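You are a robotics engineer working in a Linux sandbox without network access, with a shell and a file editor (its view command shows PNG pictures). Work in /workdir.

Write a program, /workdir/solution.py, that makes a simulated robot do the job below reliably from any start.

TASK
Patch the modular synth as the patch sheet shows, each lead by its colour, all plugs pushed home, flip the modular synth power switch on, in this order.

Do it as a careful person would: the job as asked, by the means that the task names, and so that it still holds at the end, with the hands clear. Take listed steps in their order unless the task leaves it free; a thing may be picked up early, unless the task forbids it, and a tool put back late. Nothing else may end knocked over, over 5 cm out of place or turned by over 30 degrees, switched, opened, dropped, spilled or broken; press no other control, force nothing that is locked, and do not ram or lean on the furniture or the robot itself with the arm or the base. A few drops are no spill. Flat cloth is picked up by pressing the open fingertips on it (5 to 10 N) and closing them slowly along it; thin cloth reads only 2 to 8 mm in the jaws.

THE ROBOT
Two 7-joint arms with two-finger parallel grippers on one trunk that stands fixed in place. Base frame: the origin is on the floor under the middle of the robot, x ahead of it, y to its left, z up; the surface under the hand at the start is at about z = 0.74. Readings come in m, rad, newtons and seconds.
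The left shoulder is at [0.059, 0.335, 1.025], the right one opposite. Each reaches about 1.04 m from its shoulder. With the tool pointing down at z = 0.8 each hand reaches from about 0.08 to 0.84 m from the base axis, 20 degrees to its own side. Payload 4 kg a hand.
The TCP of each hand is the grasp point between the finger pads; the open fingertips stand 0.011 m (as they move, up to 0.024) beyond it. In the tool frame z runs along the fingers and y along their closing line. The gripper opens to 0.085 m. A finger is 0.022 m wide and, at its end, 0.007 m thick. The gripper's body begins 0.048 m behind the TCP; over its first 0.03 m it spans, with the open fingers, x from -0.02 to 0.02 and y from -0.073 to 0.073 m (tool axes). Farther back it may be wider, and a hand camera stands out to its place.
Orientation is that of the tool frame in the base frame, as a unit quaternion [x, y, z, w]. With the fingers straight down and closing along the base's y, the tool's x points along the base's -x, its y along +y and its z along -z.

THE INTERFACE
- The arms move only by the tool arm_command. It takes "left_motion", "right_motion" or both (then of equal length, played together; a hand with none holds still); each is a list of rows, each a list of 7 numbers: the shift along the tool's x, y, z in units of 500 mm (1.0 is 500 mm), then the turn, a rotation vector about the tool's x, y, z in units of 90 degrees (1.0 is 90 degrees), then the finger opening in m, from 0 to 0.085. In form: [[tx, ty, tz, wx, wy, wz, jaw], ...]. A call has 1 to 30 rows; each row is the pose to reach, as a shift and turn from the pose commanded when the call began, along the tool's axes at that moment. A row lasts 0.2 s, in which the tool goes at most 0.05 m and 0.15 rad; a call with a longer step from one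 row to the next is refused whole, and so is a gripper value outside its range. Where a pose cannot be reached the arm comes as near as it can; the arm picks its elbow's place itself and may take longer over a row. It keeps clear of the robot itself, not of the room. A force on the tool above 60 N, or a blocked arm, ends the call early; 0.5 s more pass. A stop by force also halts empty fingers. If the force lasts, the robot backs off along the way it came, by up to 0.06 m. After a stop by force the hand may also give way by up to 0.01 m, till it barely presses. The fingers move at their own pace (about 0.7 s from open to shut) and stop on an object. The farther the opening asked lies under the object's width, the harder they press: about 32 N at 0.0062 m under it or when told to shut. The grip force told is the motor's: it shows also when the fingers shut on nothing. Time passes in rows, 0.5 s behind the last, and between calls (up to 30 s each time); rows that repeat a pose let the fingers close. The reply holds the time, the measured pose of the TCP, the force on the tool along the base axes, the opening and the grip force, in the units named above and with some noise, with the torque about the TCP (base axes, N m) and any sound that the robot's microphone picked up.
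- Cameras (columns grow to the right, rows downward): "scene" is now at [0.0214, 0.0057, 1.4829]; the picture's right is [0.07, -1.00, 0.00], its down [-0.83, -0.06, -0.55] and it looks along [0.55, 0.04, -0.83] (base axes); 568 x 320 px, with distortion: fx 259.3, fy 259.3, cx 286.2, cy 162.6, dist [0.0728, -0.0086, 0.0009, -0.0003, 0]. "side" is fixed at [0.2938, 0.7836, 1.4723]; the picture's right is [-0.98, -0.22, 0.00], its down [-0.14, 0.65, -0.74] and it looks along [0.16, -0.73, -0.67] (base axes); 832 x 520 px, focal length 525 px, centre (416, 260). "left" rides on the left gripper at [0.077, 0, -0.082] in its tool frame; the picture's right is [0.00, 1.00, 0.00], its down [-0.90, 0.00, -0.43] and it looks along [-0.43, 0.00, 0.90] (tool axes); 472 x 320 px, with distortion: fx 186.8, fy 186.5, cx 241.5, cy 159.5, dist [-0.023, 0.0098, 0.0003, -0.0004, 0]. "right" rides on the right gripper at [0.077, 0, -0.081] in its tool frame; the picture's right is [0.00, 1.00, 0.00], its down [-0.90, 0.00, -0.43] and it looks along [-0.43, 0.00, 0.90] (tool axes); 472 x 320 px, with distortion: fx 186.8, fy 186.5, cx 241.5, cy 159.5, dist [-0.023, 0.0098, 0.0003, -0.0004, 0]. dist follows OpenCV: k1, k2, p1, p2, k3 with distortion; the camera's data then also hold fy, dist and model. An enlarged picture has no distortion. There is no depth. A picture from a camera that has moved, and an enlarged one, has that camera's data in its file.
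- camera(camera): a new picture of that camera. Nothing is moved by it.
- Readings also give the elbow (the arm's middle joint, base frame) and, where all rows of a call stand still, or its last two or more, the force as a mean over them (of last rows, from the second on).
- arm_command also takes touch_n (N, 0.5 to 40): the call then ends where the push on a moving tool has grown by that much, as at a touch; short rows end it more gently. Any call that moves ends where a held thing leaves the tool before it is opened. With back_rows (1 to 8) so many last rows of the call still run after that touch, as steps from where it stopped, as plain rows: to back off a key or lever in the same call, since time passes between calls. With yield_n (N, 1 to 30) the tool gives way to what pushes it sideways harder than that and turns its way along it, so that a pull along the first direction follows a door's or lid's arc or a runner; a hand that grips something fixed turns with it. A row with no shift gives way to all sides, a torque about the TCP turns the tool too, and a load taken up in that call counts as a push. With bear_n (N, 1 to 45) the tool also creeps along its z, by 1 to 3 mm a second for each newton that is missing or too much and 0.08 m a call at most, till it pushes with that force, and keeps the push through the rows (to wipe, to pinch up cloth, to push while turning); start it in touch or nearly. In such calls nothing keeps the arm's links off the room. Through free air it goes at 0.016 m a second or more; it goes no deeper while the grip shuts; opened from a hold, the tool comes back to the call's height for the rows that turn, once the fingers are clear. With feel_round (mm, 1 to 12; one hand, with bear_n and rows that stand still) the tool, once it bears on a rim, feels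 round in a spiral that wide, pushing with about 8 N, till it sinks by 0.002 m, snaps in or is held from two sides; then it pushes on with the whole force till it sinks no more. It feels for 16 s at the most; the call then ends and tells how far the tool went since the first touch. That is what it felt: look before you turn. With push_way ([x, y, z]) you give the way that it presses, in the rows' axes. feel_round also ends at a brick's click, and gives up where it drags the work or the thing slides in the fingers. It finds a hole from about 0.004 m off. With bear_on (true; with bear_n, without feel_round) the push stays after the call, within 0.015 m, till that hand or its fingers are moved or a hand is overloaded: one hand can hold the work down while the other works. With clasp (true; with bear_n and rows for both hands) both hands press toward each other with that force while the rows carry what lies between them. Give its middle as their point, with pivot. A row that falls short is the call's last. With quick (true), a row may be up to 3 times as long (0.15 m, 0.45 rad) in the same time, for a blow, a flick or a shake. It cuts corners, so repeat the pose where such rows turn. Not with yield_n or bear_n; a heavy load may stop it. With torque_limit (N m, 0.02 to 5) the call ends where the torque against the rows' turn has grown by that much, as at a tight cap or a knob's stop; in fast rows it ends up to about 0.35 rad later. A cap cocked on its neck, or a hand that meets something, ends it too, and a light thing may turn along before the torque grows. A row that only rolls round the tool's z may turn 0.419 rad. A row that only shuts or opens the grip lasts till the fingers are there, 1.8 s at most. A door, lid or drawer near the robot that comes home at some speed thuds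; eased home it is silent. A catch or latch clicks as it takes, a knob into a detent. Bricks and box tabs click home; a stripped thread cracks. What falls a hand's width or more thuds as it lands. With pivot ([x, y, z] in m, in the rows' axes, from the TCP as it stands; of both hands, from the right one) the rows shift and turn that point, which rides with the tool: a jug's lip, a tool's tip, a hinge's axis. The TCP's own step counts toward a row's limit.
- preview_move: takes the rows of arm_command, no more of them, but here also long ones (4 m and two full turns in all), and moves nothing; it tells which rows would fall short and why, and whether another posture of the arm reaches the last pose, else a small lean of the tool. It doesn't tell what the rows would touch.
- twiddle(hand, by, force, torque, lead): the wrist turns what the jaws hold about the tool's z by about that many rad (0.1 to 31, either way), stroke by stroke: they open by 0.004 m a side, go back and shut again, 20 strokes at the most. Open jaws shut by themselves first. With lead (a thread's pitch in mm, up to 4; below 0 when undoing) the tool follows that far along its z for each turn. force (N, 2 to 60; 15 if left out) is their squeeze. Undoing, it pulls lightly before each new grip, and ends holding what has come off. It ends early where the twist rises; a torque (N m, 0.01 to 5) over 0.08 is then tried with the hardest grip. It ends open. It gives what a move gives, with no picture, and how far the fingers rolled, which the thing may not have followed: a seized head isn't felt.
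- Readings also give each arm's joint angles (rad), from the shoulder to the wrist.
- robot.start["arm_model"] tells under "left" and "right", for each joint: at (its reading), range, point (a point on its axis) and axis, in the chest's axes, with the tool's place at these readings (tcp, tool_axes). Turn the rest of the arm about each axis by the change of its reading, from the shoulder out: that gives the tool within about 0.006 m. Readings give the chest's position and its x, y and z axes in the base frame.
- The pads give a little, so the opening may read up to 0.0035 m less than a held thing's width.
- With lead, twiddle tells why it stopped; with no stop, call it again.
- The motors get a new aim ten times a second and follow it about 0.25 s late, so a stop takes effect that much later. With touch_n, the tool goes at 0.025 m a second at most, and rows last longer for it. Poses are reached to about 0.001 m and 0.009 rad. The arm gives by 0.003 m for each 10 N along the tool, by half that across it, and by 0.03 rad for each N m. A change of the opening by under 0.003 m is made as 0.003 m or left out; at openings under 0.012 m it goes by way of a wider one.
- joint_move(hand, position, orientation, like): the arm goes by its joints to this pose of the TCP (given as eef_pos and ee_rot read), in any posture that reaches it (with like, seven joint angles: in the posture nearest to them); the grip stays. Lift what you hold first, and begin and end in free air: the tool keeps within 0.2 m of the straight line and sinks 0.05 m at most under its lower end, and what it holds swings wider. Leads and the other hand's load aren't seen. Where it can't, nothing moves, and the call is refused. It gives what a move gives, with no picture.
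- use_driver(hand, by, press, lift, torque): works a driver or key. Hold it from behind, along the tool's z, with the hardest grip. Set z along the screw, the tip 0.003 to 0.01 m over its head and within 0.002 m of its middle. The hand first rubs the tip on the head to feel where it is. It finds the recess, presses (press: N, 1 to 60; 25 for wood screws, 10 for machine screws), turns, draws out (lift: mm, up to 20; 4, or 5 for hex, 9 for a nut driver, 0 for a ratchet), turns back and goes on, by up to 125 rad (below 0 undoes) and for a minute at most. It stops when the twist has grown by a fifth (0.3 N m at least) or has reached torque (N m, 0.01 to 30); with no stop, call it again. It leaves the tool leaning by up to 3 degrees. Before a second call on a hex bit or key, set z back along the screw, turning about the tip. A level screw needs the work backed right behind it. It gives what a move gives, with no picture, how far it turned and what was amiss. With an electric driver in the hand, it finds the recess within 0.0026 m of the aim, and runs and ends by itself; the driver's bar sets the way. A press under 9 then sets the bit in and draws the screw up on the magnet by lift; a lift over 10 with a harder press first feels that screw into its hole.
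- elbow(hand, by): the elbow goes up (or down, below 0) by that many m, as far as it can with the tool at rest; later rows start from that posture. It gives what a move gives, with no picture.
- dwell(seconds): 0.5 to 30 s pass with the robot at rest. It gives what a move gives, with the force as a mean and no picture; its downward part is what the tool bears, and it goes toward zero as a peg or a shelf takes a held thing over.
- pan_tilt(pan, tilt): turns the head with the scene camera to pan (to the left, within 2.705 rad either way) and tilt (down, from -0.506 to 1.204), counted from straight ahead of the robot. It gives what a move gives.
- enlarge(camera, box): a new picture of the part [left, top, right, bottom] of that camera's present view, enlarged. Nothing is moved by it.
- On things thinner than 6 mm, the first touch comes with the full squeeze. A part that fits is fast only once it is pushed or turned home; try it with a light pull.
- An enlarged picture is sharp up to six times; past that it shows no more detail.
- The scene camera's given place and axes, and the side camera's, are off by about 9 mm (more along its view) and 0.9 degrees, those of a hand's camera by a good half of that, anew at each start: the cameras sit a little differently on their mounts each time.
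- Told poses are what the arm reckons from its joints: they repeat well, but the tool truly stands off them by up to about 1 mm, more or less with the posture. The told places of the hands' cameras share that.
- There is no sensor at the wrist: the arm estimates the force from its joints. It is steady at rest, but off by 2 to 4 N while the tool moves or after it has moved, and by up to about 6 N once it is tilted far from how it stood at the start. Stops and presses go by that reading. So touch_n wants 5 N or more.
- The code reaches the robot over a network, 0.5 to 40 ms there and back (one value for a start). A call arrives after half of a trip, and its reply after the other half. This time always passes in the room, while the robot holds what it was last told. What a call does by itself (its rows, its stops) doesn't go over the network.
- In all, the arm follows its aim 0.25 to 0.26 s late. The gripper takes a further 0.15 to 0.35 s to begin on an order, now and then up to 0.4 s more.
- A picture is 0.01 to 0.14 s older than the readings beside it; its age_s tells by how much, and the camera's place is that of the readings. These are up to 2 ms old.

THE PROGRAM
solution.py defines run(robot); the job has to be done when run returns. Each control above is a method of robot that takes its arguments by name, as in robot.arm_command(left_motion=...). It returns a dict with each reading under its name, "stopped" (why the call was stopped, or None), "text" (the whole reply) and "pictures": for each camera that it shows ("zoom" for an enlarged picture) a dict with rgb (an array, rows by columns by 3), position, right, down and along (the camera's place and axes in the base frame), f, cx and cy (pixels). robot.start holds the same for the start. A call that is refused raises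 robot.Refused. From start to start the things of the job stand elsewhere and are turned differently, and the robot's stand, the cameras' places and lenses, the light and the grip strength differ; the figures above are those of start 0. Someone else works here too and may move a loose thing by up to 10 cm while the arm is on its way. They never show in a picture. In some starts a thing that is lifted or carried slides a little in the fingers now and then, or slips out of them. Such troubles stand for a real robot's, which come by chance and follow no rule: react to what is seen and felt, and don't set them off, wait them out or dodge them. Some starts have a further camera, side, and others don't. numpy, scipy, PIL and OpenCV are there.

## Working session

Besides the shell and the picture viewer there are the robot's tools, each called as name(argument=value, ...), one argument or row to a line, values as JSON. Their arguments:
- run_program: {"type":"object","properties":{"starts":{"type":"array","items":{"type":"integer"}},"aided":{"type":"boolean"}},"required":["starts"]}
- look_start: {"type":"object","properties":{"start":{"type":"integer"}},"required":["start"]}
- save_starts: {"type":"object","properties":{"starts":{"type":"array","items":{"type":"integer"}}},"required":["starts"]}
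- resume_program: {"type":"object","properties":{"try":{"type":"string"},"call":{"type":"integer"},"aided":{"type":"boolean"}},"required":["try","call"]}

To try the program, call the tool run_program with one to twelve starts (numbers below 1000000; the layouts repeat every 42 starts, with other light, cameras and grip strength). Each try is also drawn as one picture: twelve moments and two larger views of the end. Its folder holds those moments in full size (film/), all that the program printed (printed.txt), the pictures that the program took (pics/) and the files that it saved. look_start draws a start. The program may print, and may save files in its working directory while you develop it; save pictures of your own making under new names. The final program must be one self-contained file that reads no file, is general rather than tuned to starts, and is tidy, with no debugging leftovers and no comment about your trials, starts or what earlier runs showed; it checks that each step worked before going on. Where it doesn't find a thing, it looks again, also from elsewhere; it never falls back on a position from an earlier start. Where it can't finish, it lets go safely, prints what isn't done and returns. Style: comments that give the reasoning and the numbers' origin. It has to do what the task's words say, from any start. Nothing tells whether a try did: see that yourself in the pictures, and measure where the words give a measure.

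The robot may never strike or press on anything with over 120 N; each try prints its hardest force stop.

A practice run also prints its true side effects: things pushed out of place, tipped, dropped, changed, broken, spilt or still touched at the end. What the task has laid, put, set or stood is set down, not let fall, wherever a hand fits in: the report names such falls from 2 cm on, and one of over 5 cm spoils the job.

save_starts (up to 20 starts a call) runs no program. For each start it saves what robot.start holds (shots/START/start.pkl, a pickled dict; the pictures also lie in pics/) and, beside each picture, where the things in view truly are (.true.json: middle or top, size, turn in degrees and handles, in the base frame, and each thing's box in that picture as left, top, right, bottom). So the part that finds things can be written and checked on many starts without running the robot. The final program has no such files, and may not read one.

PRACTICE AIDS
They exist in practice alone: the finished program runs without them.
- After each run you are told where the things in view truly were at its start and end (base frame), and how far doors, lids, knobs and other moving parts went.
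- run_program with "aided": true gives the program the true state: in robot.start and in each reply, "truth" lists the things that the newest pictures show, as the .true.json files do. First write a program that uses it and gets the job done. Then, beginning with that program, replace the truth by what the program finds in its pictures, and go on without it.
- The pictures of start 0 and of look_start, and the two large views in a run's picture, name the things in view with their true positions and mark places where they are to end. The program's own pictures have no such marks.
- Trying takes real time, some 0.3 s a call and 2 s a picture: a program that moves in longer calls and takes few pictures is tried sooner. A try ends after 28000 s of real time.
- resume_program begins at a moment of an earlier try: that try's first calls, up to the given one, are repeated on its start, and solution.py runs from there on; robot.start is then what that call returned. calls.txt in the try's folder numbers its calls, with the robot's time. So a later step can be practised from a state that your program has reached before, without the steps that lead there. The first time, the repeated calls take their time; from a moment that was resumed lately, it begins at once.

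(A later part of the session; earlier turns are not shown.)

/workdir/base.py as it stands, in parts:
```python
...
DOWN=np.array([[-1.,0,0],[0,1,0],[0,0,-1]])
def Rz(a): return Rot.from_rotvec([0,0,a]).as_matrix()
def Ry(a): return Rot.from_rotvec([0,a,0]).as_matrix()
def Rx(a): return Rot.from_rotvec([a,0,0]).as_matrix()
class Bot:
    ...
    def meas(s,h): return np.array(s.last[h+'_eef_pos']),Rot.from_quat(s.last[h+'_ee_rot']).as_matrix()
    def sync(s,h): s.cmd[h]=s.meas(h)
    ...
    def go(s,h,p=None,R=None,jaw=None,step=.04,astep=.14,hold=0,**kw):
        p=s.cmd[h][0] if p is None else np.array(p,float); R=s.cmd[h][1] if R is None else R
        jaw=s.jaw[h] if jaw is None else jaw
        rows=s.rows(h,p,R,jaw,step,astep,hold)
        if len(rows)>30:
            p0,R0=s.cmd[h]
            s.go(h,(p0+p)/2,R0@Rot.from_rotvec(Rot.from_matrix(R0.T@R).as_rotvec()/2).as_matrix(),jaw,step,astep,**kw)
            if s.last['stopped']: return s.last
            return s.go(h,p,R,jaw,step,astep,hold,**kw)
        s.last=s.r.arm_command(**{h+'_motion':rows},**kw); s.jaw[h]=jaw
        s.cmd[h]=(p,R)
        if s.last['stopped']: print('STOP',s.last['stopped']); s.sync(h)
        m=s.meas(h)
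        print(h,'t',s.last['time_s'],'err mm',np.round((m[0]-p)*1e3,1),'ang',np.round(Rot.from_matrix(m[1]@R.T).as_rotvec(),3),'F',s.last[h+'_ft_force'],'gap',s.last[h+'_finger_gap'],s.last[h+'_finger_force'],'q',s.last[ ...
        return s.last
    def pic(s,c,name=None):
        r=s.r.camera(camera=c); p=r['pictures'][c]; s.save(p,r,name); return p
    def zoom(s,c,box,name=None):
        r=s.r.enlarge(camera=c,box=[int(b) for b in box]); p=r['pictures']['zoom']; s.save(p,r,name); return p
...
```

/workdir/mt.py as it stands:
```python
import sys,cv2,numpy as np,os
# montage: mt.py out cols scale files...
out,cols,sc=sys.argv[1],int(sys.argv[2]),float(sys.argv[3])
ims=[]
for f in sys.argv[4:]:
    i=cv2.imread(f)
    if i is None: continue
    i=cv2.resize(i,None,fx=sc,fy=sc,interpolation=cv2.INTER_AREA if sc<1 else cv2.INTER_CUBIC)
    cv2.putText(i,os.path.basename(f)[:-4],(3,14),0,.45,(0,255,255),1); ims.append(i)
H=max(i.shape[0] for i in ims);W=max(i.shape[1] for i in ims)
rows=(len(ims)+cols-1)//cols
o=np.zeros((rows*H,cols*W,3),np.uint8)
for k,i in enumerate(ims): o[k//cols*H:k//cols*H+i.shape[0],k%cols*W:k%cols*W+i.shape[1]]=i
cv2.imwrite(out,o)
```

View /workdir/v/a.png

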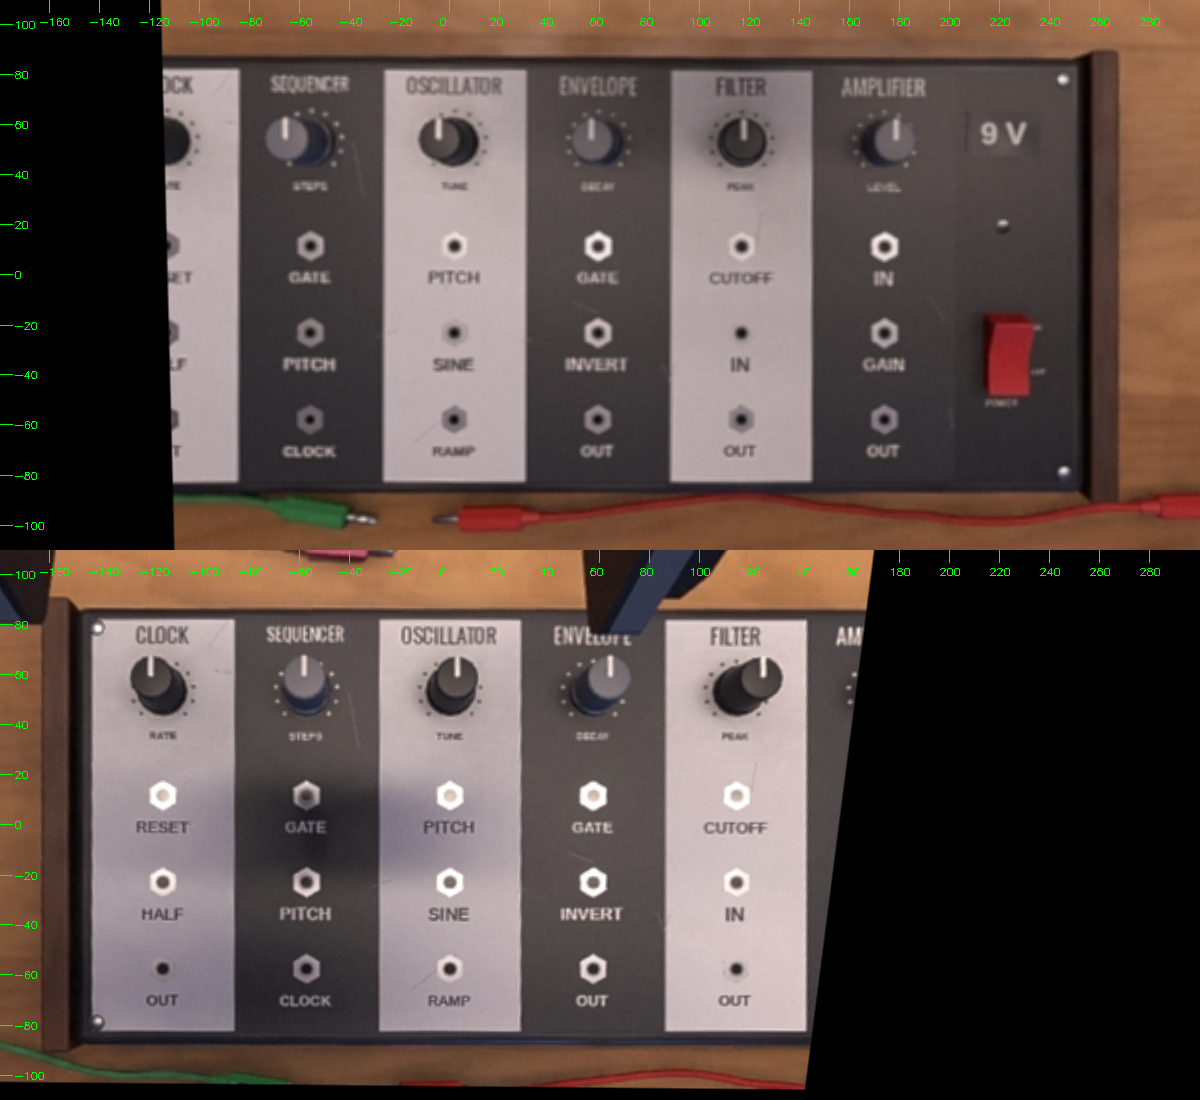

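```bash
cd /workdir
python - <<'E'
import re
s=open('base.py').read()
s=s.replace("""        print(h,'t',s.last['time_s'],'err mm',np.round((m[0]-p)*1e3,1),'ang',np.round(Rot.from_matrix(m[1]@R.T).as_rotvec(),3),'F',s.last[h+'_ft_force'],'gap',s.last[h+'_finger_gap'],s.last[h+'_finger_force'],'q',s.last[h+'_joint angles'],list(s.last['pictures']))
""","""        print(h[0],s.last['time_s'],'e',np.round((m[0]-p)*1e3,1),np.round(np.linalg.norm(Rot.from_matrix(m[1]@R.T).as_rotvec()),3),'F',s.last[h+'_ft_force'],'g',s.last[h+'_finger_gap'],s.last[h+'_finger_force'],'q',np.round(s.last[h+'_joint angles'],1))
        for l in s.last['text'].split('\\n'):
            if not l.startswith(('time_s','left_','right_','chest','head')) and 'joints allow' not in l: print('   >',l)
        if 'out of reach' in s.last['text']: s.sync(h)
""")
s+='''
def frame(z,x):
    z=np.array(z,float);z/=np.linalg.norm(z);x=np.array(x,float);x=x-z*(x@z);x/=np.linalg.norm(x)
    return np.array([x,np.cross(z,x),z]).T
def box_at(p,X,half):
    q=np.array([p['right'],p['down'],p['along']])@(np.array(X)-p['position']); u=q[0]/q[2]*p['f']+p['cx']; v=q[1]/q[2]*p['f']+p['cy']
    H,W=p['rgb'].shape[:2]; hw=max(W/12,half/q[2]*p['f']); hh=hw*H/W
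    u=np.clip(u,hw,W-hw);v=np.clip(v,hh,H-hh)
    return [u-hw,v-hh,u+hw,v+hh]
'''
open('base.py','w').write(s)
E
cat base.py > solution.py; cat >> solution.py <<'E'
def run(robot):
    b=Bot(robot); d=np.radians; P=robot.start['pictures']; up=np.array([0,0,1.])
    b.go('left',[.35,.35,1.1],DOWN)
    a=np.array([-.06,1,0]);a/=np.linalg.norm(a); c=np.array([.333,-.035,.7455])-a*.010
    th=d(45); R=frame(a*np.sin(th)-up*np.cos(th),a+up)
    # lowest pad corner 1 mm over the table
    tip=c.copy(); tip[2]=.741+.011*np.sin(th); tip+=a*.002
    p=tip-R[:,2]*.024
    b.go('right',p+up*.1,R,jaw=.03)
    b.pic('right','a0')
    b.go('right',p+up*.006,R)
    b.go('right',p-up*.005,R,touch_n=5,step=.003)
    print('touch',b.meas('right')[0]-p)
    b.go('right',b.meas('right')[0]+up*.0015,R)
    b.zoom('side',box_at(P['side'],c,.06),'a1')
    b.go('right',jaw=0,hold=3)
    b.zoom('side',box_at(P['side'],c,.06),'a2'); b.zoom('right',[180,150,300,232],'a3')
    b.go('right',p+up*.12,R)
    b.zoom('right',[180,150,300,232],'a4'); b.pic('side','a5')
    t=d(45); R2=frame([np.sin(t),0,-np.cos(t)],[-1,0,-1])
    b.go('right',[.4,-.1,.95],R2)
    b.zoom('right',[180,150,300,232],'a6'); b.zoom('side',box_at(P['side'],[.4,-.1,.88],.3),'a7');b.zoom('side',box_at(P['side'],[.41,-.1,.94],.05),'a8')
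    b.pic('scene','a9'); b.pic('right','b0')
    b.go('right',[.4,-.1,1.15],R2)
    b.zoom('side',box_at(P['side'],[.4,-.1,1.0],.35),'b1')
    robot.dwell(seconds=2)
    b.zoom('side',box_at(P['side'],[.4,-.1,1.0],.35),'b2')
E
```

```text
(no output)
```

run_program(
  starts=[0],
)

```text
start 0: the program ran to its end; ended at 21 s after 23 calls; force stops 0; side effects: ms blue a is still touched; picture: runs/006_start0/film.png
truly, at the start (base frame, m): yellow patch lead middle [0.348, 0.236, 0.743]; yellow plug middle [0.354, 0.41, 0.746], turned -7.0 degrees; yellow plug middle [0.341, 0.063, 0.746], turned -7.0 degrees; blue patch lead middle [0.343, -0.208, 0.743]; blue plug middle [0.333, -0.035, 0.746], turned -1.0 degrees; blue plug middle [0.352, -0.382, 0.746], turned -1.0 degrees; green patch lead middle [0.404, 0.2, 0.743]; green plug middle [0.428, 0.372, 0.746], turned -13.0 degrees; green plug middle [0.378, 0.028, 0.746], turned -12.0 degrees; red patch lead middle [0.383, -0.216, 0.743]; red plug middle [0.377, -0.042, 0.746], turned -2.0 degrees; red plug middle [0.388, -0.389, 0.746], turned -2.0 degrees; purple patch lead middle [0.678, 0.185, 0.743]; purple plug middle [0.641, 0.355, 0.746], turned 4.0 degrees; purple plug middle [0.715, 0.014, 0.746], turned 8.0 degrees; orange patch lead middle [0.674, -0.24, 0.743]
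truly, at the end (base frame, m): yellow patch lead middle [0.348, 0.236, 0.743]; yellow plug middle [0.354, 0.41, 0.746], turned -7.0 degrees; yellow plug middle [0.341, 0.063, 0.746], turned -7.0 degrees; blue patch lead middle [0.437, -0.146, 1.062]; blue plug middle [0.42, -0.1, 1.125], turned 0.0 degrees; blue plug middle [0.443, -0.164, 0.892], turned -140.0 degrees; green patch lead middle [0.404, 0.2, 0.743]; green plug middle [0.428, 0.372, 0.746], turned -13.0 degrees; green plug middle [0.378, 0.028, 0.746], turned -12.0 degrees; red patch lead middle [0.383, -0.216, 0.743]; red plug middle [0.377, -0.042, 0.746], turned 2.0 degrees; red plug middle [0.388, -0.389, 0.746], turned 2.0 degrees; purple patch lead middle [0.678, 0.185, 0.743]; purple plug middle [0.641, 0.355, 0.746], turned 4.0 degrees; purple plug middle [0.715, 0.014, 0.746], turned 8.0 degrees; orange patch lead middle [0.674, -0.24, 0.743]
l 3.2 e [0.1 0.3 0.1] 0.003 F [1.2, 1.7, 0.1] g 0.0853 0.1 q [-1.7  0.2 -1.8  1.7  0.2  1.5  3. ]
r 6.3 e [-0.5 -1.1 -0.1] 0.006 F [1.9, -4.0, -2.8] g 0.0299 0.2 q [-0.5  0.8 -0.9  2.3 -1.   0.2  2.4]
r 7.5 e [-0.7  0.3 -0.3] 0.005 F [-1.4, 0.6, -1.9] g 0.0299 0.1 q [-0.5  1.3 -1.   2.3 -1.  -0.2  2.6]
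STOP stopped in row 4 (right hand): the force on the tool changed by as much as was asked; the commanded pose now lies on the row's line, as far along as the tool got
r 8.9 e [-0.9  0.2  4.2] 0.003 F [-1.8, -0.8, -1.9] g 0.0299 0.0 q [-0.5  1.3 -1.   2.3 -0.9 -0.2  2.6]
   > stopped in row 4 (right hand): the force on the tool changed by as much as was asked; the commanded pose now lies on the row's line, as far along as the tool got
touch [-0.00089554  0.00022574 -0.00084874]
r 9.6 e [ 0.9 -0.2  0. ] 0.002 F [-1.5, -0.4, -2.9] g 0.0299 0.0 q [-0.5  1.3 -1.   2.3 -0.9 -0.2  2.6]
r 11.6 e [ 0.9 -0.3  0.1] 0.002 F [-1.4, -0.5, -3.0] g 0.0112 31.7 q [-0.5  1.3 -1.   2.3 -0.9 -0.2  2.6]
r 13.0 e [ 0.  -0.3  0.1] 0.002 F [1.5, 0.3, -2.1] g 0.0112 31.7 q [-0.5  0.7 -0.9  2.3 -1.   0.3  2.3]
r 16.6 e [0.6 0.6 0.8] 0.004 F [-2.1, -1.7, -0.4] g 0.0112 31.7 q [ 1.1  0.2 -0.   2.4  1.4  0.7  0.8]
r 18.6 e [ 0.  -0.4  0.5] 0.005 F [-0.6, -1.9, 0.3] g 0.0112 32.0 q [ 1.  -0.1 -0.1  1.9  0.8  1.1  1.8]
```

```bash
cd /workdir/runs/006_start0; python /workdir/mt.py /workdir/v/a.png 3 0.68 a1.png a2.png a4.png a5.png a6.png a7.png a8.png a9.png b0.png b1.png b2.png
```

```text
(no output)
```

View /workdir/v/a.png

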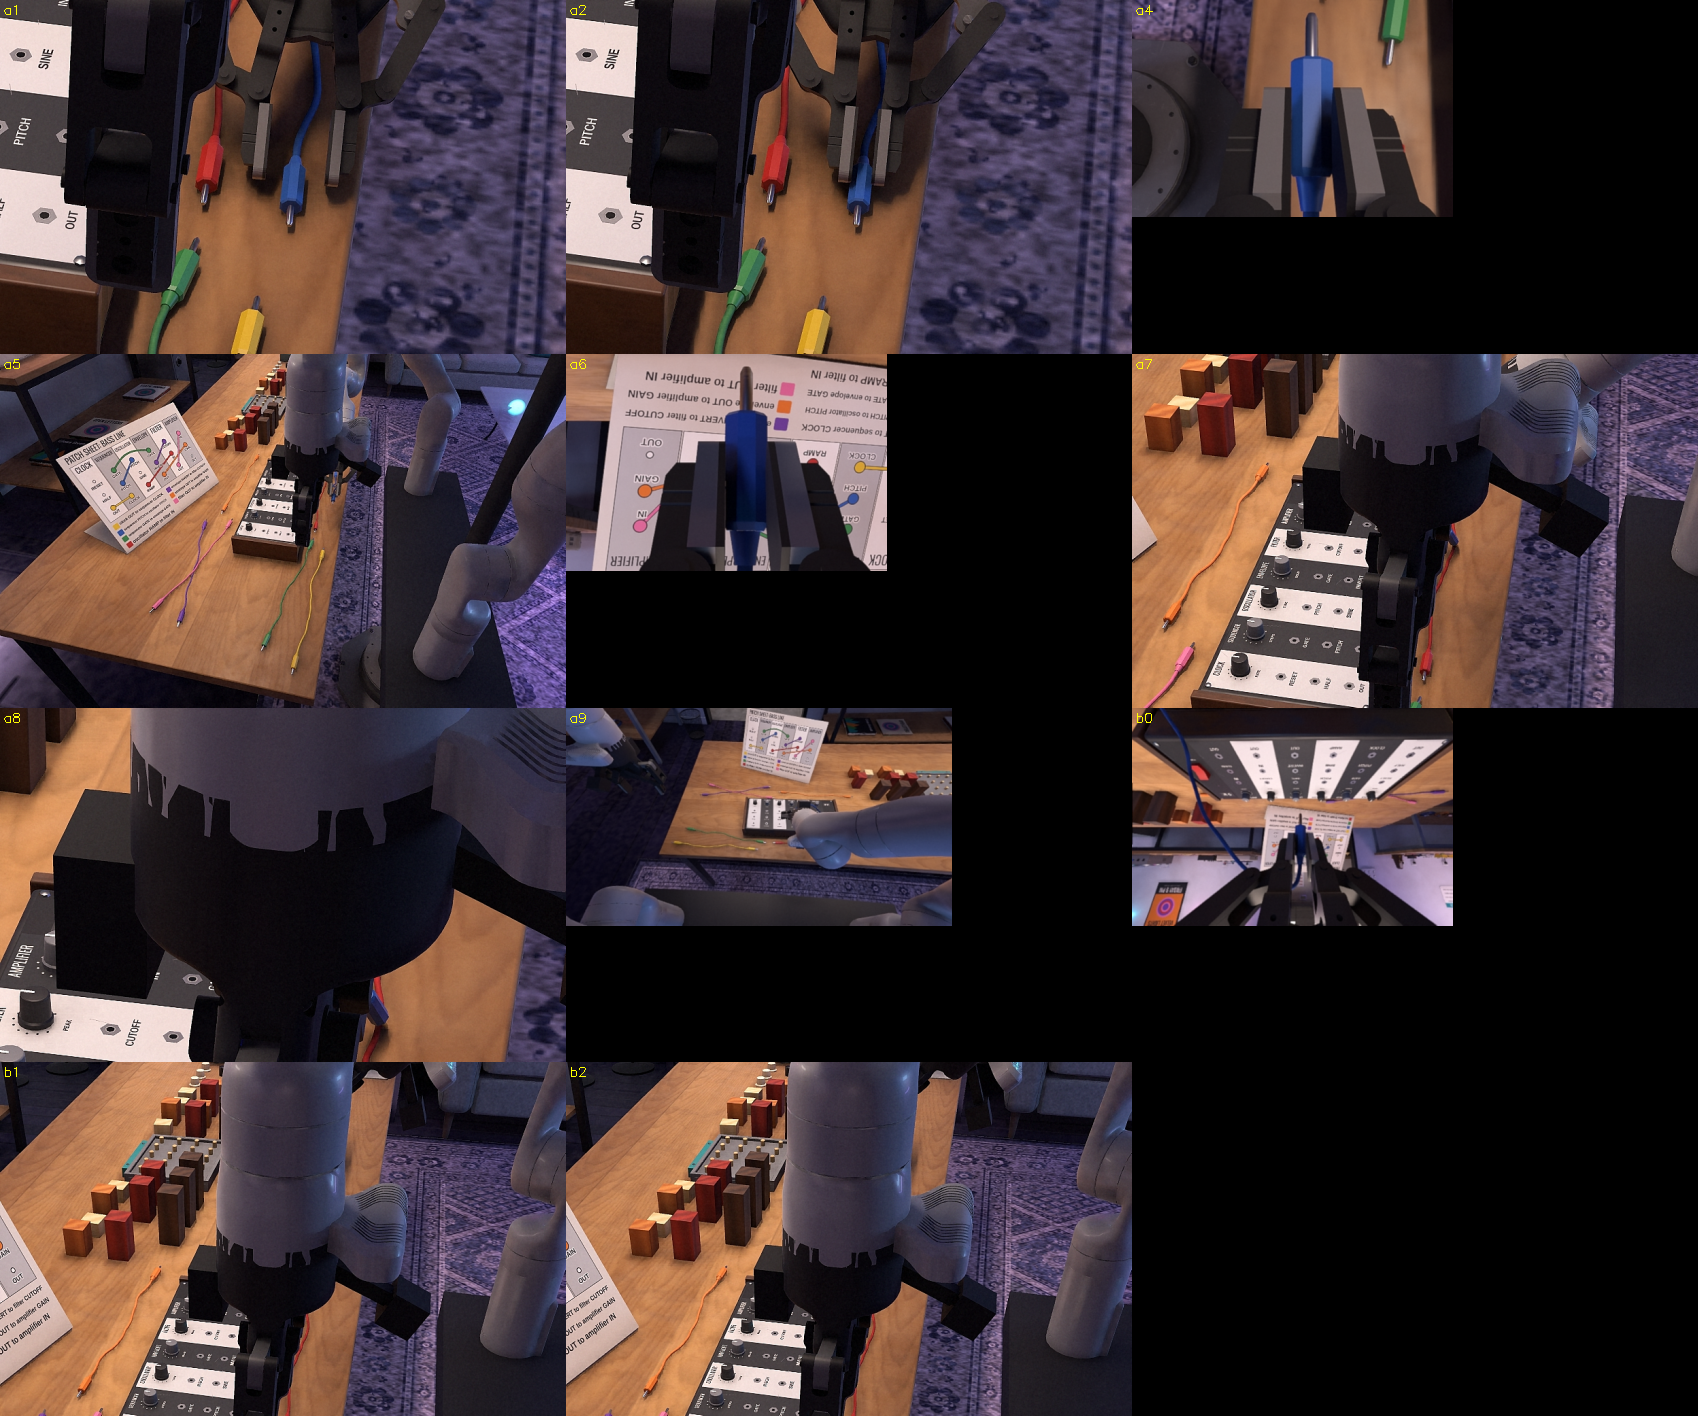

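```bash
cd /workdir/runs/006_start0; ls film; python -c "
import cv2,glob
for f in sorted(glob.glob('film/*'))[-3:]+['film.png']: print(f,cv2.imread(f).shape if f.endswith(('png','jpg')) else '')"; cat calls.txt | cut -c1-100 | head -30
```

```text
00_0s.png
01_0s.png
02_6s.png
03_6s.png
04_12s.png
05_12s.png
06_17s.png
07_17s.png
08_17s.png
09_17s.png
10_21s.png
11_21s.png
film/09_17s.png (400, 640, 3)
film/10_21s.png (400, 640, 3)
film/11_21s.png (400, 640, 3)
film.png (1000, 1280, 3)
1 3.2 s arm_command
2 6.3 s arm_command
3 6.3 s camera
4 7.5 s arm_command
5 8.9 s arm_command
6 9.6 s arm_command
7 9.6 s enlarge
8 11.6 s arm_command
9 11.6 s enlarge
10 11.7 s enlarge
11 13.0 s arm_command
12 13.0 s enlarge
13 13.1 s camera
14 16.6 s arm_command
15 16.7 s enlarge
16 16.7 s enlarge
17 16.7 s enlarge
18 16.8 s camera
19 16.8 s camera
20 18.6 s arm_command
21 18.6 s enlarge
22 21.2 s dwell
23 21.2 s enlarge
```

View /workdir/runs/006_start0/film.png

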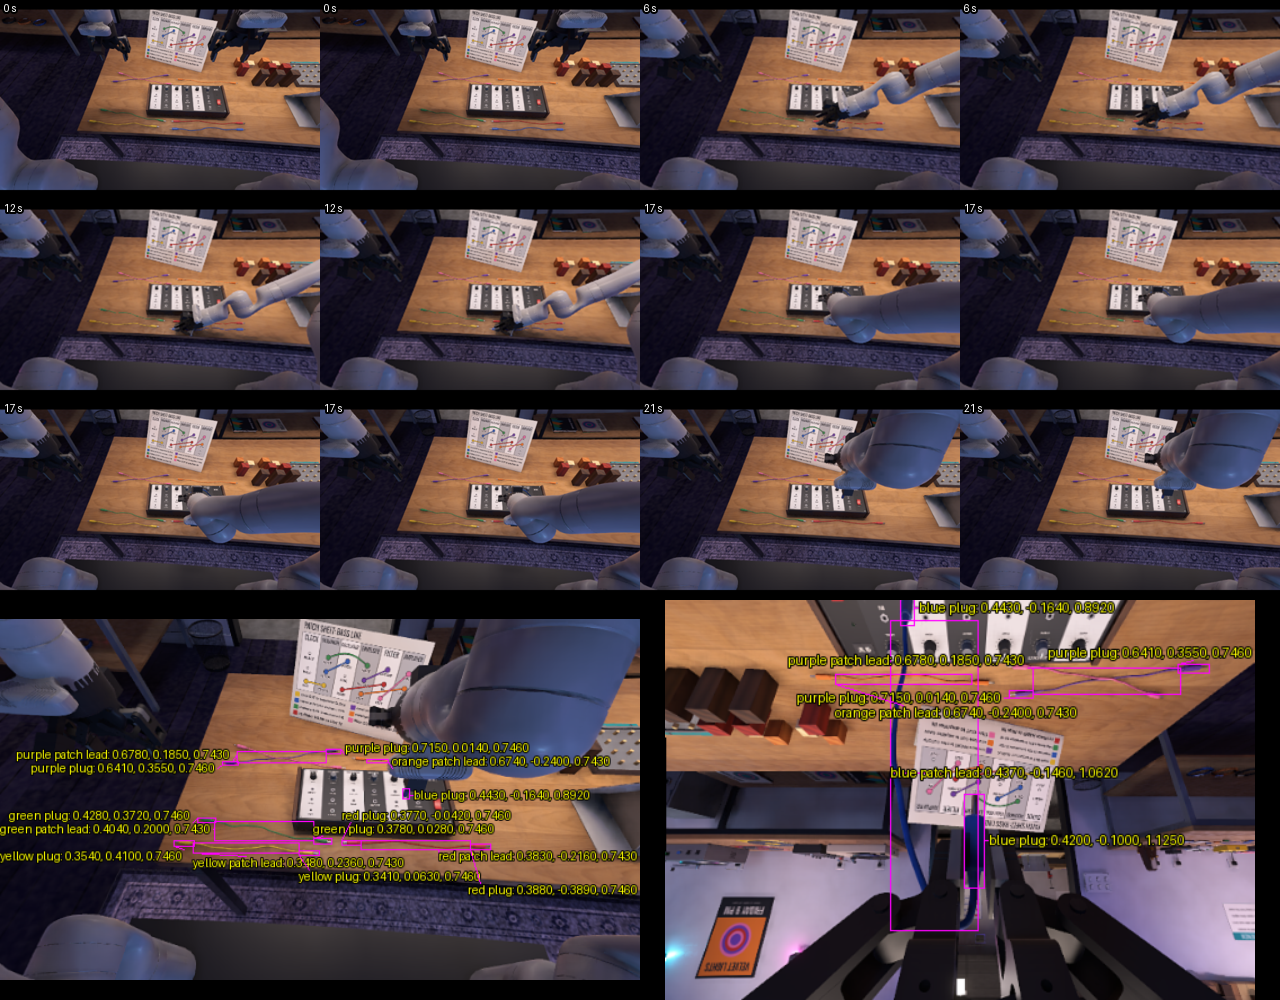

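```bash
cd /workdir; cat base.py > solution.py; cat >> solution.py <<'E'
def run(robot):
    b=Bot(robot); d=np.radians; up=np.array([0,0,1.]); b.jaw['right']=0
    p0,R2=b.cmd['right']
    J=np.array([.5121,-.0466,.8053]); off=np.array([.42,-.1,1.103])-p0
    RL=Rz(d(-60))@frame([1,0,-1],[-1,0,-1])
    def obs(X,dist,R=RL):
        al=R@np.array([-.43,0,.903]); return np.array(X)-al*dist-R@np.array([.077,0,-.082])
    b.go('left',obs([.42,-.1,1.05],.3),RL); b.pic('left','a0')
    b.go('right',J-off+up*.15)
    b.go('left',obs(J+up*.02,.22),RL)
    b.pic('left','a1')
    b.go('right',J-off+up*.005,step=.02)
    pl=b.pic('left','a2'); b.zoom('left',box_at(pl,J+up*.02,.05),'a3'); b.pic('right','a4'); b.zoom('right',[190,140,290,208],'a5')
    b.go('right',J-off-up*.018,touch_n=6,step=.002)
    print(b.meas('right')[0]+off-J)
    b.zoom('left',box_at(pl,J+up*.02,.05),'a6'); b.zoom('right',[190,140,290,208],'a7')
E
```

```text
(no output)
```

resume_program(
  try="runs/006_start0",
  call=22,
)

```text
start 0: the program ran to its end; ended at 34 s after 13 calls; force stops 0; side effects: ms blue a is still touched; picture: runs/007_start0/film.png
truly, at the start (base frame, m): yellow patch lead middle [0.348, 0.236, 0.743]; yellow plug middle [0.354, 0.41, 0.746], turned -7.0 degrees; yellow plug middle [0.341, 0.063, 0.746], turned -7.0 degrees; blue patch lead middle [0.343, -0.208, 0.743]; blue plug middle [0.333, -0.035, 0.746], turned -1.0 degrees; blue plug middle [0.352, -0.382, 0.746], turned -1.0 degrees; green patch lead middle [0.404, 0.2, 0.743]; green plug middle [0.428, 0.372, 0.746], turned -13.0 degrees; green plug middle [0.378, 0.028, 0.746], turned -12.0 degrees; red patch lead middle [0.383, -0.216, 0.743]; red plug middle [0.377, -0.042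, 0.746], turned -2.0 degrees; red plug middle [0.388, -0.389, 0.746], turned -2.0 degrees; purple patch lead middle [0.678, 0.185, 0.743]; purple plug middle [0.641, 0.355, 0.746], turned 4.0 degrees; purple plug middle [0.715, 0.014, 0.746], turned 8.0 degrees; orange patch lead middle [0.674, -0.24, 0.743]
truly, at the end (base frame, m): yellow patch lead middle [0.348, 0.236, 0.743]; yellow plug middle [0.354, 0.41, 0.746], turned -7.0 degrees; yellow plug middle [0.341, 0.063, 0.746], turned -7.0 degrees; blue patch lead middle [0.565, -0.121, 0.856]; blue plug middle [0.513, -0.047, 0.823], turned 0.0 degrees; blue plug middle [0.492, -0.14, 0.809], turned -123.0 degrees; green patch lead middle [0.404, 0.2, 0.743]; green plug middle [0.428, 0.372, 0.746], turned -13.0 degrees; green plug middle [0.378, 0.028, 0.746], turned -12.0 degrees; red patch lead middle [0.383, -0.216, 0.743]; red plug middle [0.377, -0.042, 0.746], turned 2.0 degrees; red plug middle [0.388, -0.389, 0.746], turned 2.0 degrees; purple patch lead middle [0.678, 0.185, 0.743]; purple plug middle [0.641, 0.355, 0.746], turned 4.0 degrees; purple plug middle [0.715, 0.014, 0.746], turned 8.0 degrees; orange patch lead middle [0.674, -0.24, 0.743]
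l 24.5 e [ 0.7  0.4 -0.2] 0.004 F [-3.6, 0.6, 1.9] g 0.0853 0.0 q [-1.1  0.6 -2.3  2.   0.7  0.8  2.8]
r 26.2 e [-0.7 -0.2 -1.1] 0.003 F [-1.0, -2.9, -0.1] g 0.0112 32.1 q [0.9 0.3 0.  2.  1.2 0.7 1.3]
l 29.7 e [-0.   0.5 -0. ] 0.004 F [-4.2, 0.3, 2.0] g 0.0853 0.1 q [-0.   0.5 -0.5  2.3  1.  -0.3  2.8]
r 31.8 e [-0.9  0.  -0.9] 0.005 F [-2.0, -1.8, -1.2] g 0.0112 32.0 q [1.  0.6 0.1 2.2 1.8 0.6 0.5]
STOP stopped in row 8 (right hand): the force on the tool changed by as much as was asked; the commanded pose now lies on the row's line, as far along as the tool got
r 34.0 e [-0.2  0.  13.2] 0.005 F [0.0, 1.6, -0.4] g 0.0112 31.8 q [1.  0.6 0.1 2.2 1.9 0.6 0.4]
   > stopped in row 8 (right hand): the force on the tool changed by as much as was asked; the commanded pose now lies on the row's line, as far along as the tool got
[-0.0002  0.     -0.0048]
```

```bash
cd /workdir/runs/007_start0; python /workdir/mt.py /workdir/v/a.png 4 0.9 a?.png
```

```text
(no output)
```

View /workdir/v/a.png

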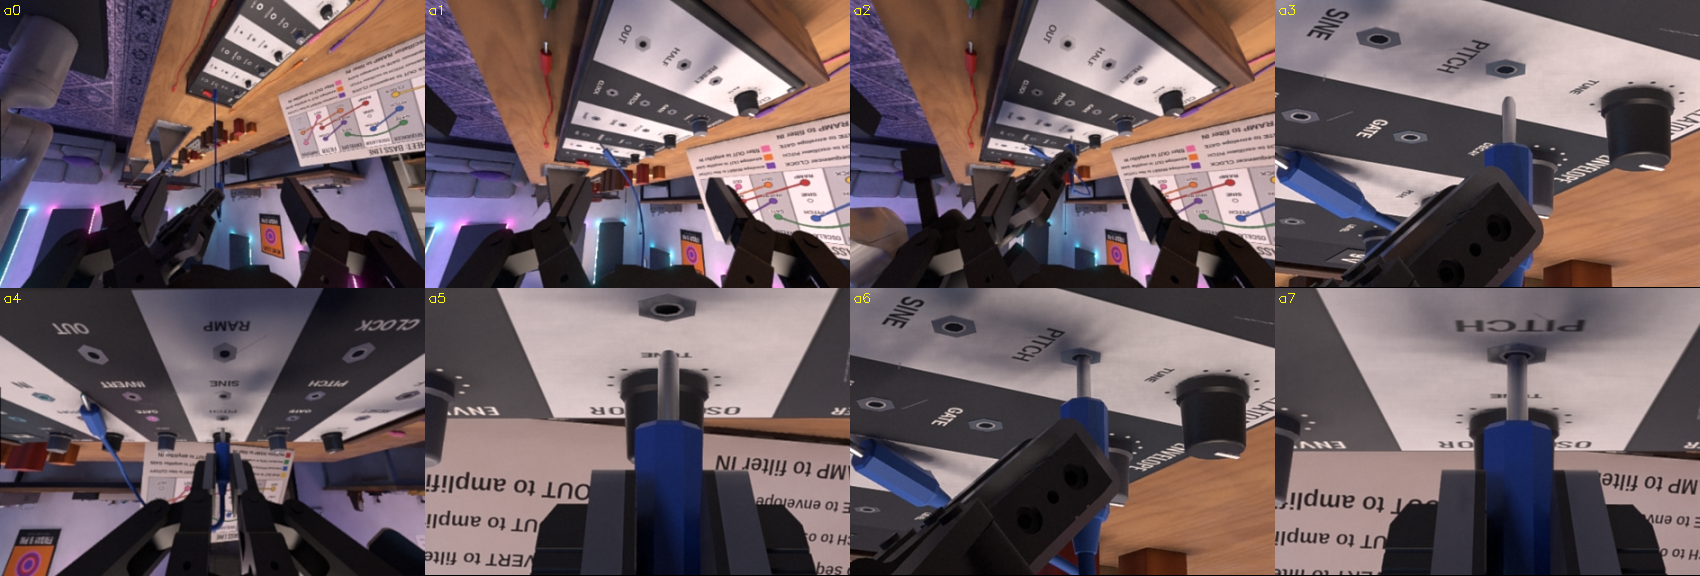

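```bash
cd /workdir; cat base.py > solution.py; cat >> solution.py <<'E'
def run(robot):
    b=Bot(robot); d=np.radians; up=np.array([0,0,1.]); b.jaw['right']=0
    p0,R2=b.cmd['right']; J=np.array([.5121,-.0466,.8053])
    pl=b.pic('left')
    for k in range(1,14):
        b.go('right',p0-up*.002*k,hold=2)
        print('   z',round((b.meas('right')[0][2]-p0[2])*1e3,1))
        if k%3==0: b.zoom('left',box_at(pl,J+up*.02,.05),f'a{k:02d}')
        if b.last['right_ft_force'][2]>35: break
    b.zoom('left',box_at(pl,J+up*.02,.05),'b0'); b.zoom('right',[190,140,290,208],'b1')
    b.sync('right')
    b.go('right',b.meas('right')[0]+up*.0005,hold=2)
    b.go('right',jaw=.024,hold=3)
    b.zoom('left',box_at(pl,J+up*.02,.05),'b2')
    b.go('right',b.cmd['right'][0]-R2[:,2]*.1)
    b.zoom('left',box_at(pl,J+up*.02,.15),'b3')
    b.go('right',[.3,-.3,1.0]); b.go('left',[.3,.3,1.0])
    b.zoom('scene',[250,105,420,205],'b4')
    b.zoom('side',[320,130,520,320],'b5')
E
```

```text
(no output)
```

resume_program(
  try="runs/007_start0",
  call=35,
)

```text
start 0: the program ran to its end; ended at 61 s after 29 calls; force stops 1, the hardest at 73 N; side effects: none; picture: runs/008_start0/film.png
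truly, at the start (base frame, m): yellow patch lead middle [0.348, 0.236, 0.743]; yellow plug middle [0.354, 0.41, 0.746], turned -7.0 degrees; yellow plug middle [0.341, 0.063, 0.746], turned -7.0 degrees; blue patch lead middle [0.343, -0.208, 0.743]; blue plug middle [0.333, -0.035, 0.746], turned -1.0 degrees; blue plug middle [0.352, -0.382, 0.746], turned -1.0 degrees; green patch lead middle [0.404, 0.2, 0.743]; green plug middle [0.428, 0.372, 0.746], turned -13.0 degrees; green plug middle [0.378, 0.028, 0.746], turned -12.0 degrees; red patch lead middle [0.383, -0.216, 0.743]; red plug middle [0.377, -0.042, 0.746], turned -2.0 degrees; red plug middle [0.388, -0.389, 0.746], turned -2.0 degrees; purple patch lead middle [0.678, 0.185, 0.743]; purple plug middle [0.641, 0.355, 0.746], turned 4.0 degrees; purple plug middle [0.715, 0.014, 0.746], turned 8.0 degrees; orange patch lead middle [0.674, -0.24, 0.743]
truly, at the end (base frame, m): yellow patch lead middle [0.348, 0.236, 0.743]; yellow plug middle [0.354, 0.41, 0.746], turned -7.0 degrees; yellow plug middle [0.341, 0.063, 0.746], turned -7.0 degrees; blue patch lead middle [0.565, -0.121, 0.849]; blue plug middle [0.512, -0.047, 0.811], turned 0.0 degrees; blue plug middle [0.491, -0.14, 0.81], turned -130.0 degrees; green patch lead middle [0.404, 0.2, 0.743]; green plug middle [0.428, 0.372, 0.746], turned -13.0 degrees; green plug middle [0.378, 0.028, 0.746], turned -12.0 degrees; red patch lead middle [0.383, -0.216, 0.743]; red plug middle [0.377, -0.042, 0.746], turned 2.0 degrees; red plug middle [0.388, -0.389, 0.746], turned 2.0 degrees; purple patch lead middle [0.678, 0.185, 0.743]; purple plug middle [0.641, 0.355, 0.746], turned 4.0 degrees; purple plug middle [0.715, 0.014, 0.746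], turned 8.0 degrees; orange patch lead middle [0.674, -0.24, 0.743]
.9 0.6 0.4]
   z -1.6
r 36.4 e [-0.6 -0.1  1.2] 0.003 F [-0.2, -0.2, 2.5] g 0.0112 32.0 q [1.  0.6 0.1 2.2 1.9 0.6 0.4]
   z -2.8
r 37.5 e [-0.7  0.1  1.2] 0.002 F [-0.6, -0.6, 2.6] g 0.0112 31.5 q [1.  0.6 0.1 2.2 1.9 0.6 0.4]
   z -4.8
r 38.7 e [-0.5 -0.1  1.5] 0.002 F [-0.6, -0.2, 3.5] g 0.0112 32.0 q [1.  0.7 0.1 2.2 1.9 0.6 0.4]
   z -6.5
r 39.8 e [-0.6 -0.1  2.9] 0.003 F [-1.6, -0.3, 5.1] g 0.0112 32.2 q [1.  0.7 0.1 2.2 1.9 0.6 0.4]
   z -7.1
r 40.9 e [-0.6  0.1  4. ] 0.004 F [-1.9, -0.7, 7.8] g 0.0112 31.6 q [1.  0.7 0.1 2.2 1.9 0.6 0.4]
   z -8.0
r 42.1 e [-0.3  0.   5.4] 0.009 F [-1.8, -1.1, 9.7] g 0.0112 32.2 q [1.  0.7 0.1 2.2 1.9 0.6 0.4]
   z -8.6
r 43.2 e [-0.1  0.1  7.1] 0.012 F [-2.7, -1.2, 13.0] g 0.0112 31.5 q [1.  0.7 0.1 2.2 1.9 0.6 0.4]
   z -8.9
r 44.3 e [-0.1  0.4  8.6] 0.018 F [-3.8, -1.8, 16.2] g 0.0112 31.7 q [1.  0.7 0.1 2.2 1.9 0.6 0.4]
   z -9.4
r 45.5 e [-0.3  0.2  7.4] 0.014 F [-2.0, -0.7, 12.8] g 0.0112 32.5 q [1.  0.7 0.1 2.2 1.9 0.6 0.3]
   > heard: snap
   z -12.6
r 46.6 e [-0.3  0.3  8.4] 0.016 F [-4.4, -2.0, 15.4] g 0.0112 31.9 q [1.  0.7 0.1 2.2 1.9 0.6 0.3]
   z -13.6
r 47.7 e [-0.3  0.2 10.2] 0.02 F [-5.2, -1.6, 18.9] g 0.0112 31.7 q [1.  0.7 0.1 2.2 2.  0.6 0.3]
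   z -13.8
r 48.9 e [ 0.   0.3 10.9] 0.023 F [-4.9, -2.9, 21.0] g 0.0112 31.9 q [1.  0.7 0.1 2.2 2.  0.6 0.3]
   z -15.1
r 50.1 e [ 0.   0.  -0.5] 0.0 F [-4.9, -2.9, 20.9] g 0.0112 32.4 q [1.  0.7 0.1 2.2 2.  0.6 0.3]
r 52.4 e [ 0.7  0.1 -0.7] 0.001 F [0.2, 0.0, 1.0] g 0.0241 0.1 q [1.  0.7 0.1 2.2 2.  0.6 0.3]
STOP stopped in row 3 (left hand): the force on the tool passed its limit at 73 N (the readings are from after the stop) (hand on the other arm); the commanded pose is now the measured one
r 53.7 e [ 35.9 -17.1 -51.6] 0.123 F [1.0, 1.5, -6.4] g 0.0241 0.0 q [1.1 0.6 0.1 2.2 1.6 0.7 0.6]
   > stops so far: 1, the hardest at 73 N
   > stopped in row 3 (left hand): the force on the tool passed its limit at 73 N (the readings are from after the stop) (hand on the other arm); the commanded pose is now the measured one
r 57.8 e [ 79.9 114.8 -72.8] 0.033 F [0.2, -1.3, -1.9] g 0.0241 0.1 q [ 0.   0.7 -1.5  2.5  1.5  1.6  0.6]
   > right hand out of reach, approached as far as the arm can: row 5 (row 5: joint 4 at its end (1 is at the shoulder); short by 0.041 m and 0.0 rad)
   > stops so far: 1, the hardest at 73 N
l 60.9 e [-3.6  2.3  6.8] 0.072 F [-4.0, 0.7, 0.0] g 0.0853 0.0 q [-1.2  0.  -0.3  2.3  2.4 -1.3  2.4]
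   > stops so far: 1, the hardest at 73 N
```

```bash
cd /workdir/runs/008_start0; python /workdir/mt.py /workdir/v/a.png 4 0.8 a06.png a09.png b0.png b1.png b2.png b3.png b4.png
```

```text
(no output)
```

View /workdir/v/a.png

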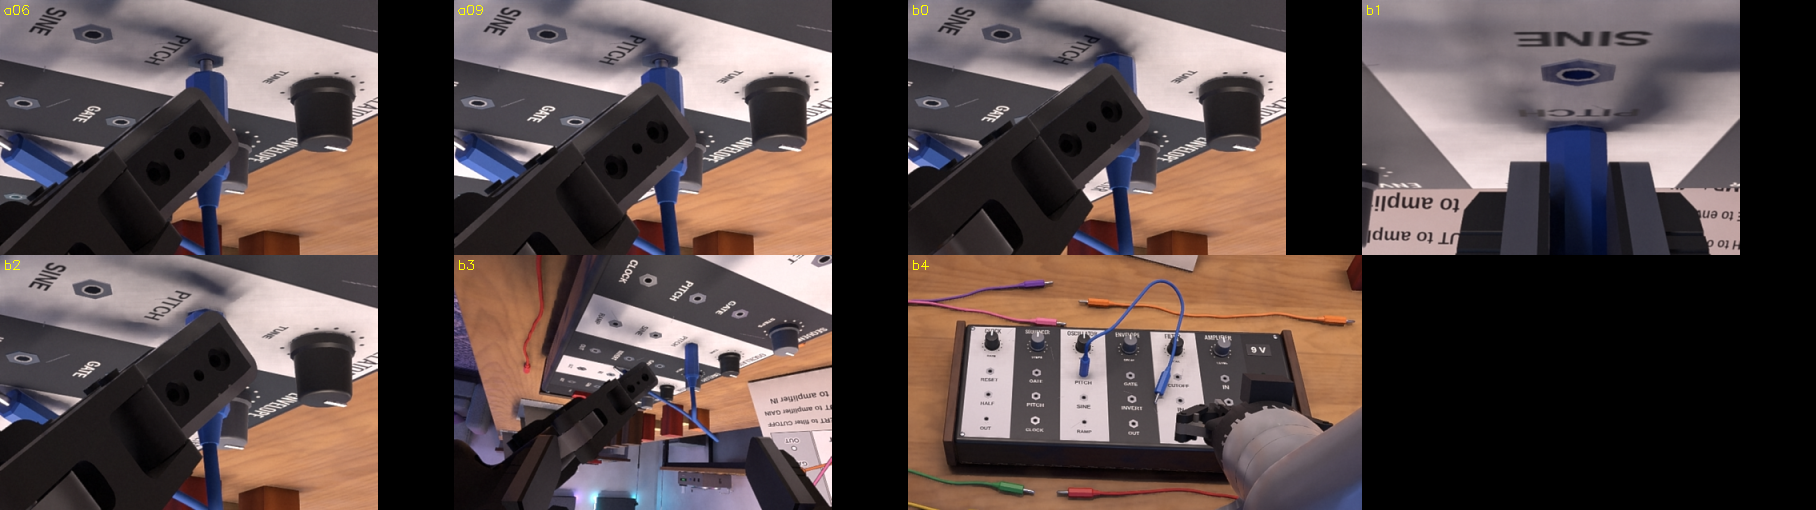

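```bash
cd /workdir; cat base.py > solution.py; cat >> solution.py <<'E'
def run(robot):
    import io,contextlib
    b=Bot(robot); d=np.radians; up=np.array([0,0,1.]); b.jaw['right']=0
    p0,R2=b.cmd['right']; off=np.array([.02,0,-.047]); tipT=R2.T@off
    J=p0+off; J[2]=.8030; print(J)
    out=[]
    def q(*a,**k):
        with contextlib.redirect_stdout(io.StringIO()): return b.go(*a,**k)
    q('left',b.cmd['left'][0]+[0,.1,.1])
    for dx,dy,pit,rol in [(0,0,0,0),(1,0,0,0),(2,0,0,0),(3,0,0,0),(4,0,0,0),(-1,0,0,0),(-2,0,0,0),(-3,0,0,0),(0,1,0,0),(0,2,0,0),(0,3,0,0),(0,-1,0,0),(0,-2,0,0),(0,-3,0,0),(0,0,0,5),(0,0,5,0),(0,0,-10,0)]:
        R=Rx(d(rol))@Ry(d(pit))@R2; T=J+np.array([dx,dy,0])*1e-3
        q('right',T+up*.004-R@tipT,R,hold=2); F0=np.array(b.last['right_ft_force'])
        q('right',T-up*.009-R@tipT,R,hold=2,step=.002)
        m=b.meas('right'); print((dx,dy,pit,rol),np.round((m[0]+m[1]@tipT-J)*1e3,1),np.round(b.last['right_ft_force']-F0,1),b.last.get('heard',''))
        q('right',T+up*.004-R@tipT,R,step=.004)
E
```

```text
(no output)
```

resume_program(
  try="runs/007_start0",
  call=28,
)

```text
start 0: the program ran to its end; ended at 117 s after 52 calls; force stops 0; side effects: ms blue a is still touched; picture: runs/009_start0/film.png
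truly, at the start (base frame, m): yellow patch lead middle [0.348, 0.236, 0.743]; yellow plug middle [0.354, 0.41, 0.746], turned -7.0 degrees; yellow plug middle [0.341, 0.063, 0.746], turned -7.0 degrees; blue patch lead middle [0.343, -0.208, 0.743]; blue plug middle [0.333, -0.035, 0.746], turned -1.0 degrees; blue plug middle [0.352, -0.382, 0.746], turned -1.0 degrees; green patch lead middle [0.404, 0.2, 0.743]; green plug middle [0.428, 0.372, 0.746], turned -13.0 degrees; green plug middle [0.378, 0.028, 0.746], turned -12.0 degrees; red patch lead middle [0.383, -0.216, 0.743]; red plug middle [0.377, -0.042, 0.746], turned -2.0 degrees; red plug middle [0.388, -0.389, 0.746], turned -2.0 degrees; purple patch lead middle [0.678, 0.185, 0.743]; purple plug middle [0.641, 0.355, 0.746], turned 4.0 degrees; purple plug middle [0.715, 0.014, 0.746], turned 8.0 degrees; orange patch lead middle [0.674, -0.24, 0.743]
truly, at the end (base frame, m): yellow patch lead middle [0.348, 0.236, 0.743]; yellow plug middle [0.354, 0.41, 0.746], turned -7.0 degrees; yellow plug middle [0.341, 0.063, 0.746], turned -7.0 degrees; blue patch lead middle [0.554, -0.127, 0.839]; blue plug middle [0.502, -0.048, 0.831], turned 0.0 degrees; blue plug middle [0.47, -0.154, 0.808], turned -110.0 degrees; green patch lead middle [0.404, 0.2, 0.743]; green plug middle [0.428, 0.372, 0.746], turned -13.0 degrees; green plug middle [0.378, 0.028, 0.746], turned -12.0 degrees; red patch lead middle [0.383, -0.216, 0.743]; red plug middle [0.377, -0.042, 0.746], turned 2.0 degrees; red plug middle [0.388, -0.389, 0.746], turned 2.0 degrees; purple patch lead middle [0.678, 0.185, 0.743]; purple plug middle [0.641, 0.355, 0.746], turned 4.0 degrees; purple plug middle [0.715, 0.014, 0.746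], turned 8.0 degrees; orange patch lead middle [0.674, -0.24, 0.743]
[ 0.511  -0.0473  0.803 ]
(0, 0, 0, 0) [ 0.4  0.4 -7.9] [0.4 1.2 0.6] 
(1, 0, 0, 0) [ 1.3  0.3 -6.9] [-1.7 -1.4  5.1] 
(2, 0, 0, 0) [ 1.9  0.4 -6. ] [-0.6  0.4  5.3] 
(3, 0, 0, 0) [ 3.4  0.4 -5.7] [-1.8  0.3  8. ] 
(4, 0, 0, 0) [ 4.7  0.4 -5.6] [-0.3  0.   4.3] 
(-1, 0, 0, 0) [ 1.4  0.3 -2.4] [-0.1 -0.5 11.7] 
(-2, 0, 0, 0) [-0.1  0.4 -3.1] [-0.6 -1.5  9.6] 
(-3, 0, 0, 0) [-1.3  0.2 -3.2] [ 1.  -1.5  8.1] 
(0, 1, 0, 0) [ 2.   1.3 -3.8] [-1.3 -1.5  7.6] 
(0, 2, 0, 0) [ 1.3  2.2 -4.3] [-0.3 -1.3  8.6] 
(0, 3, 0, 0) [ 1.5  3.6 -4.6] [-0.7 -1.6  7.7] 
(0, -1, 0, 0) [ 1.2 -0.7 -4.6] [ 0.9 -0.1  7.4] 
(0, -2, 0, 0) [ 1.6 -1.5 -5.2] [ 0.6 -0.9  7.9] 
(0, -3, 0, 0) [ 1.1 -2.9 -5.2] [ 0.2 -1.   5.5] 
(0, 0, 0, 5) [ 0.8 -0.1 -5.2] [-1.4 -0.7  5.4] 
(0, 0, 5, 0) [-0.1  0.3 -6.2] [-2.3  2.3  5.9] 
(0, 0, -10, 0) [ 1.  -0.1 -3.4] [-2.6  0.2  7.4]
```

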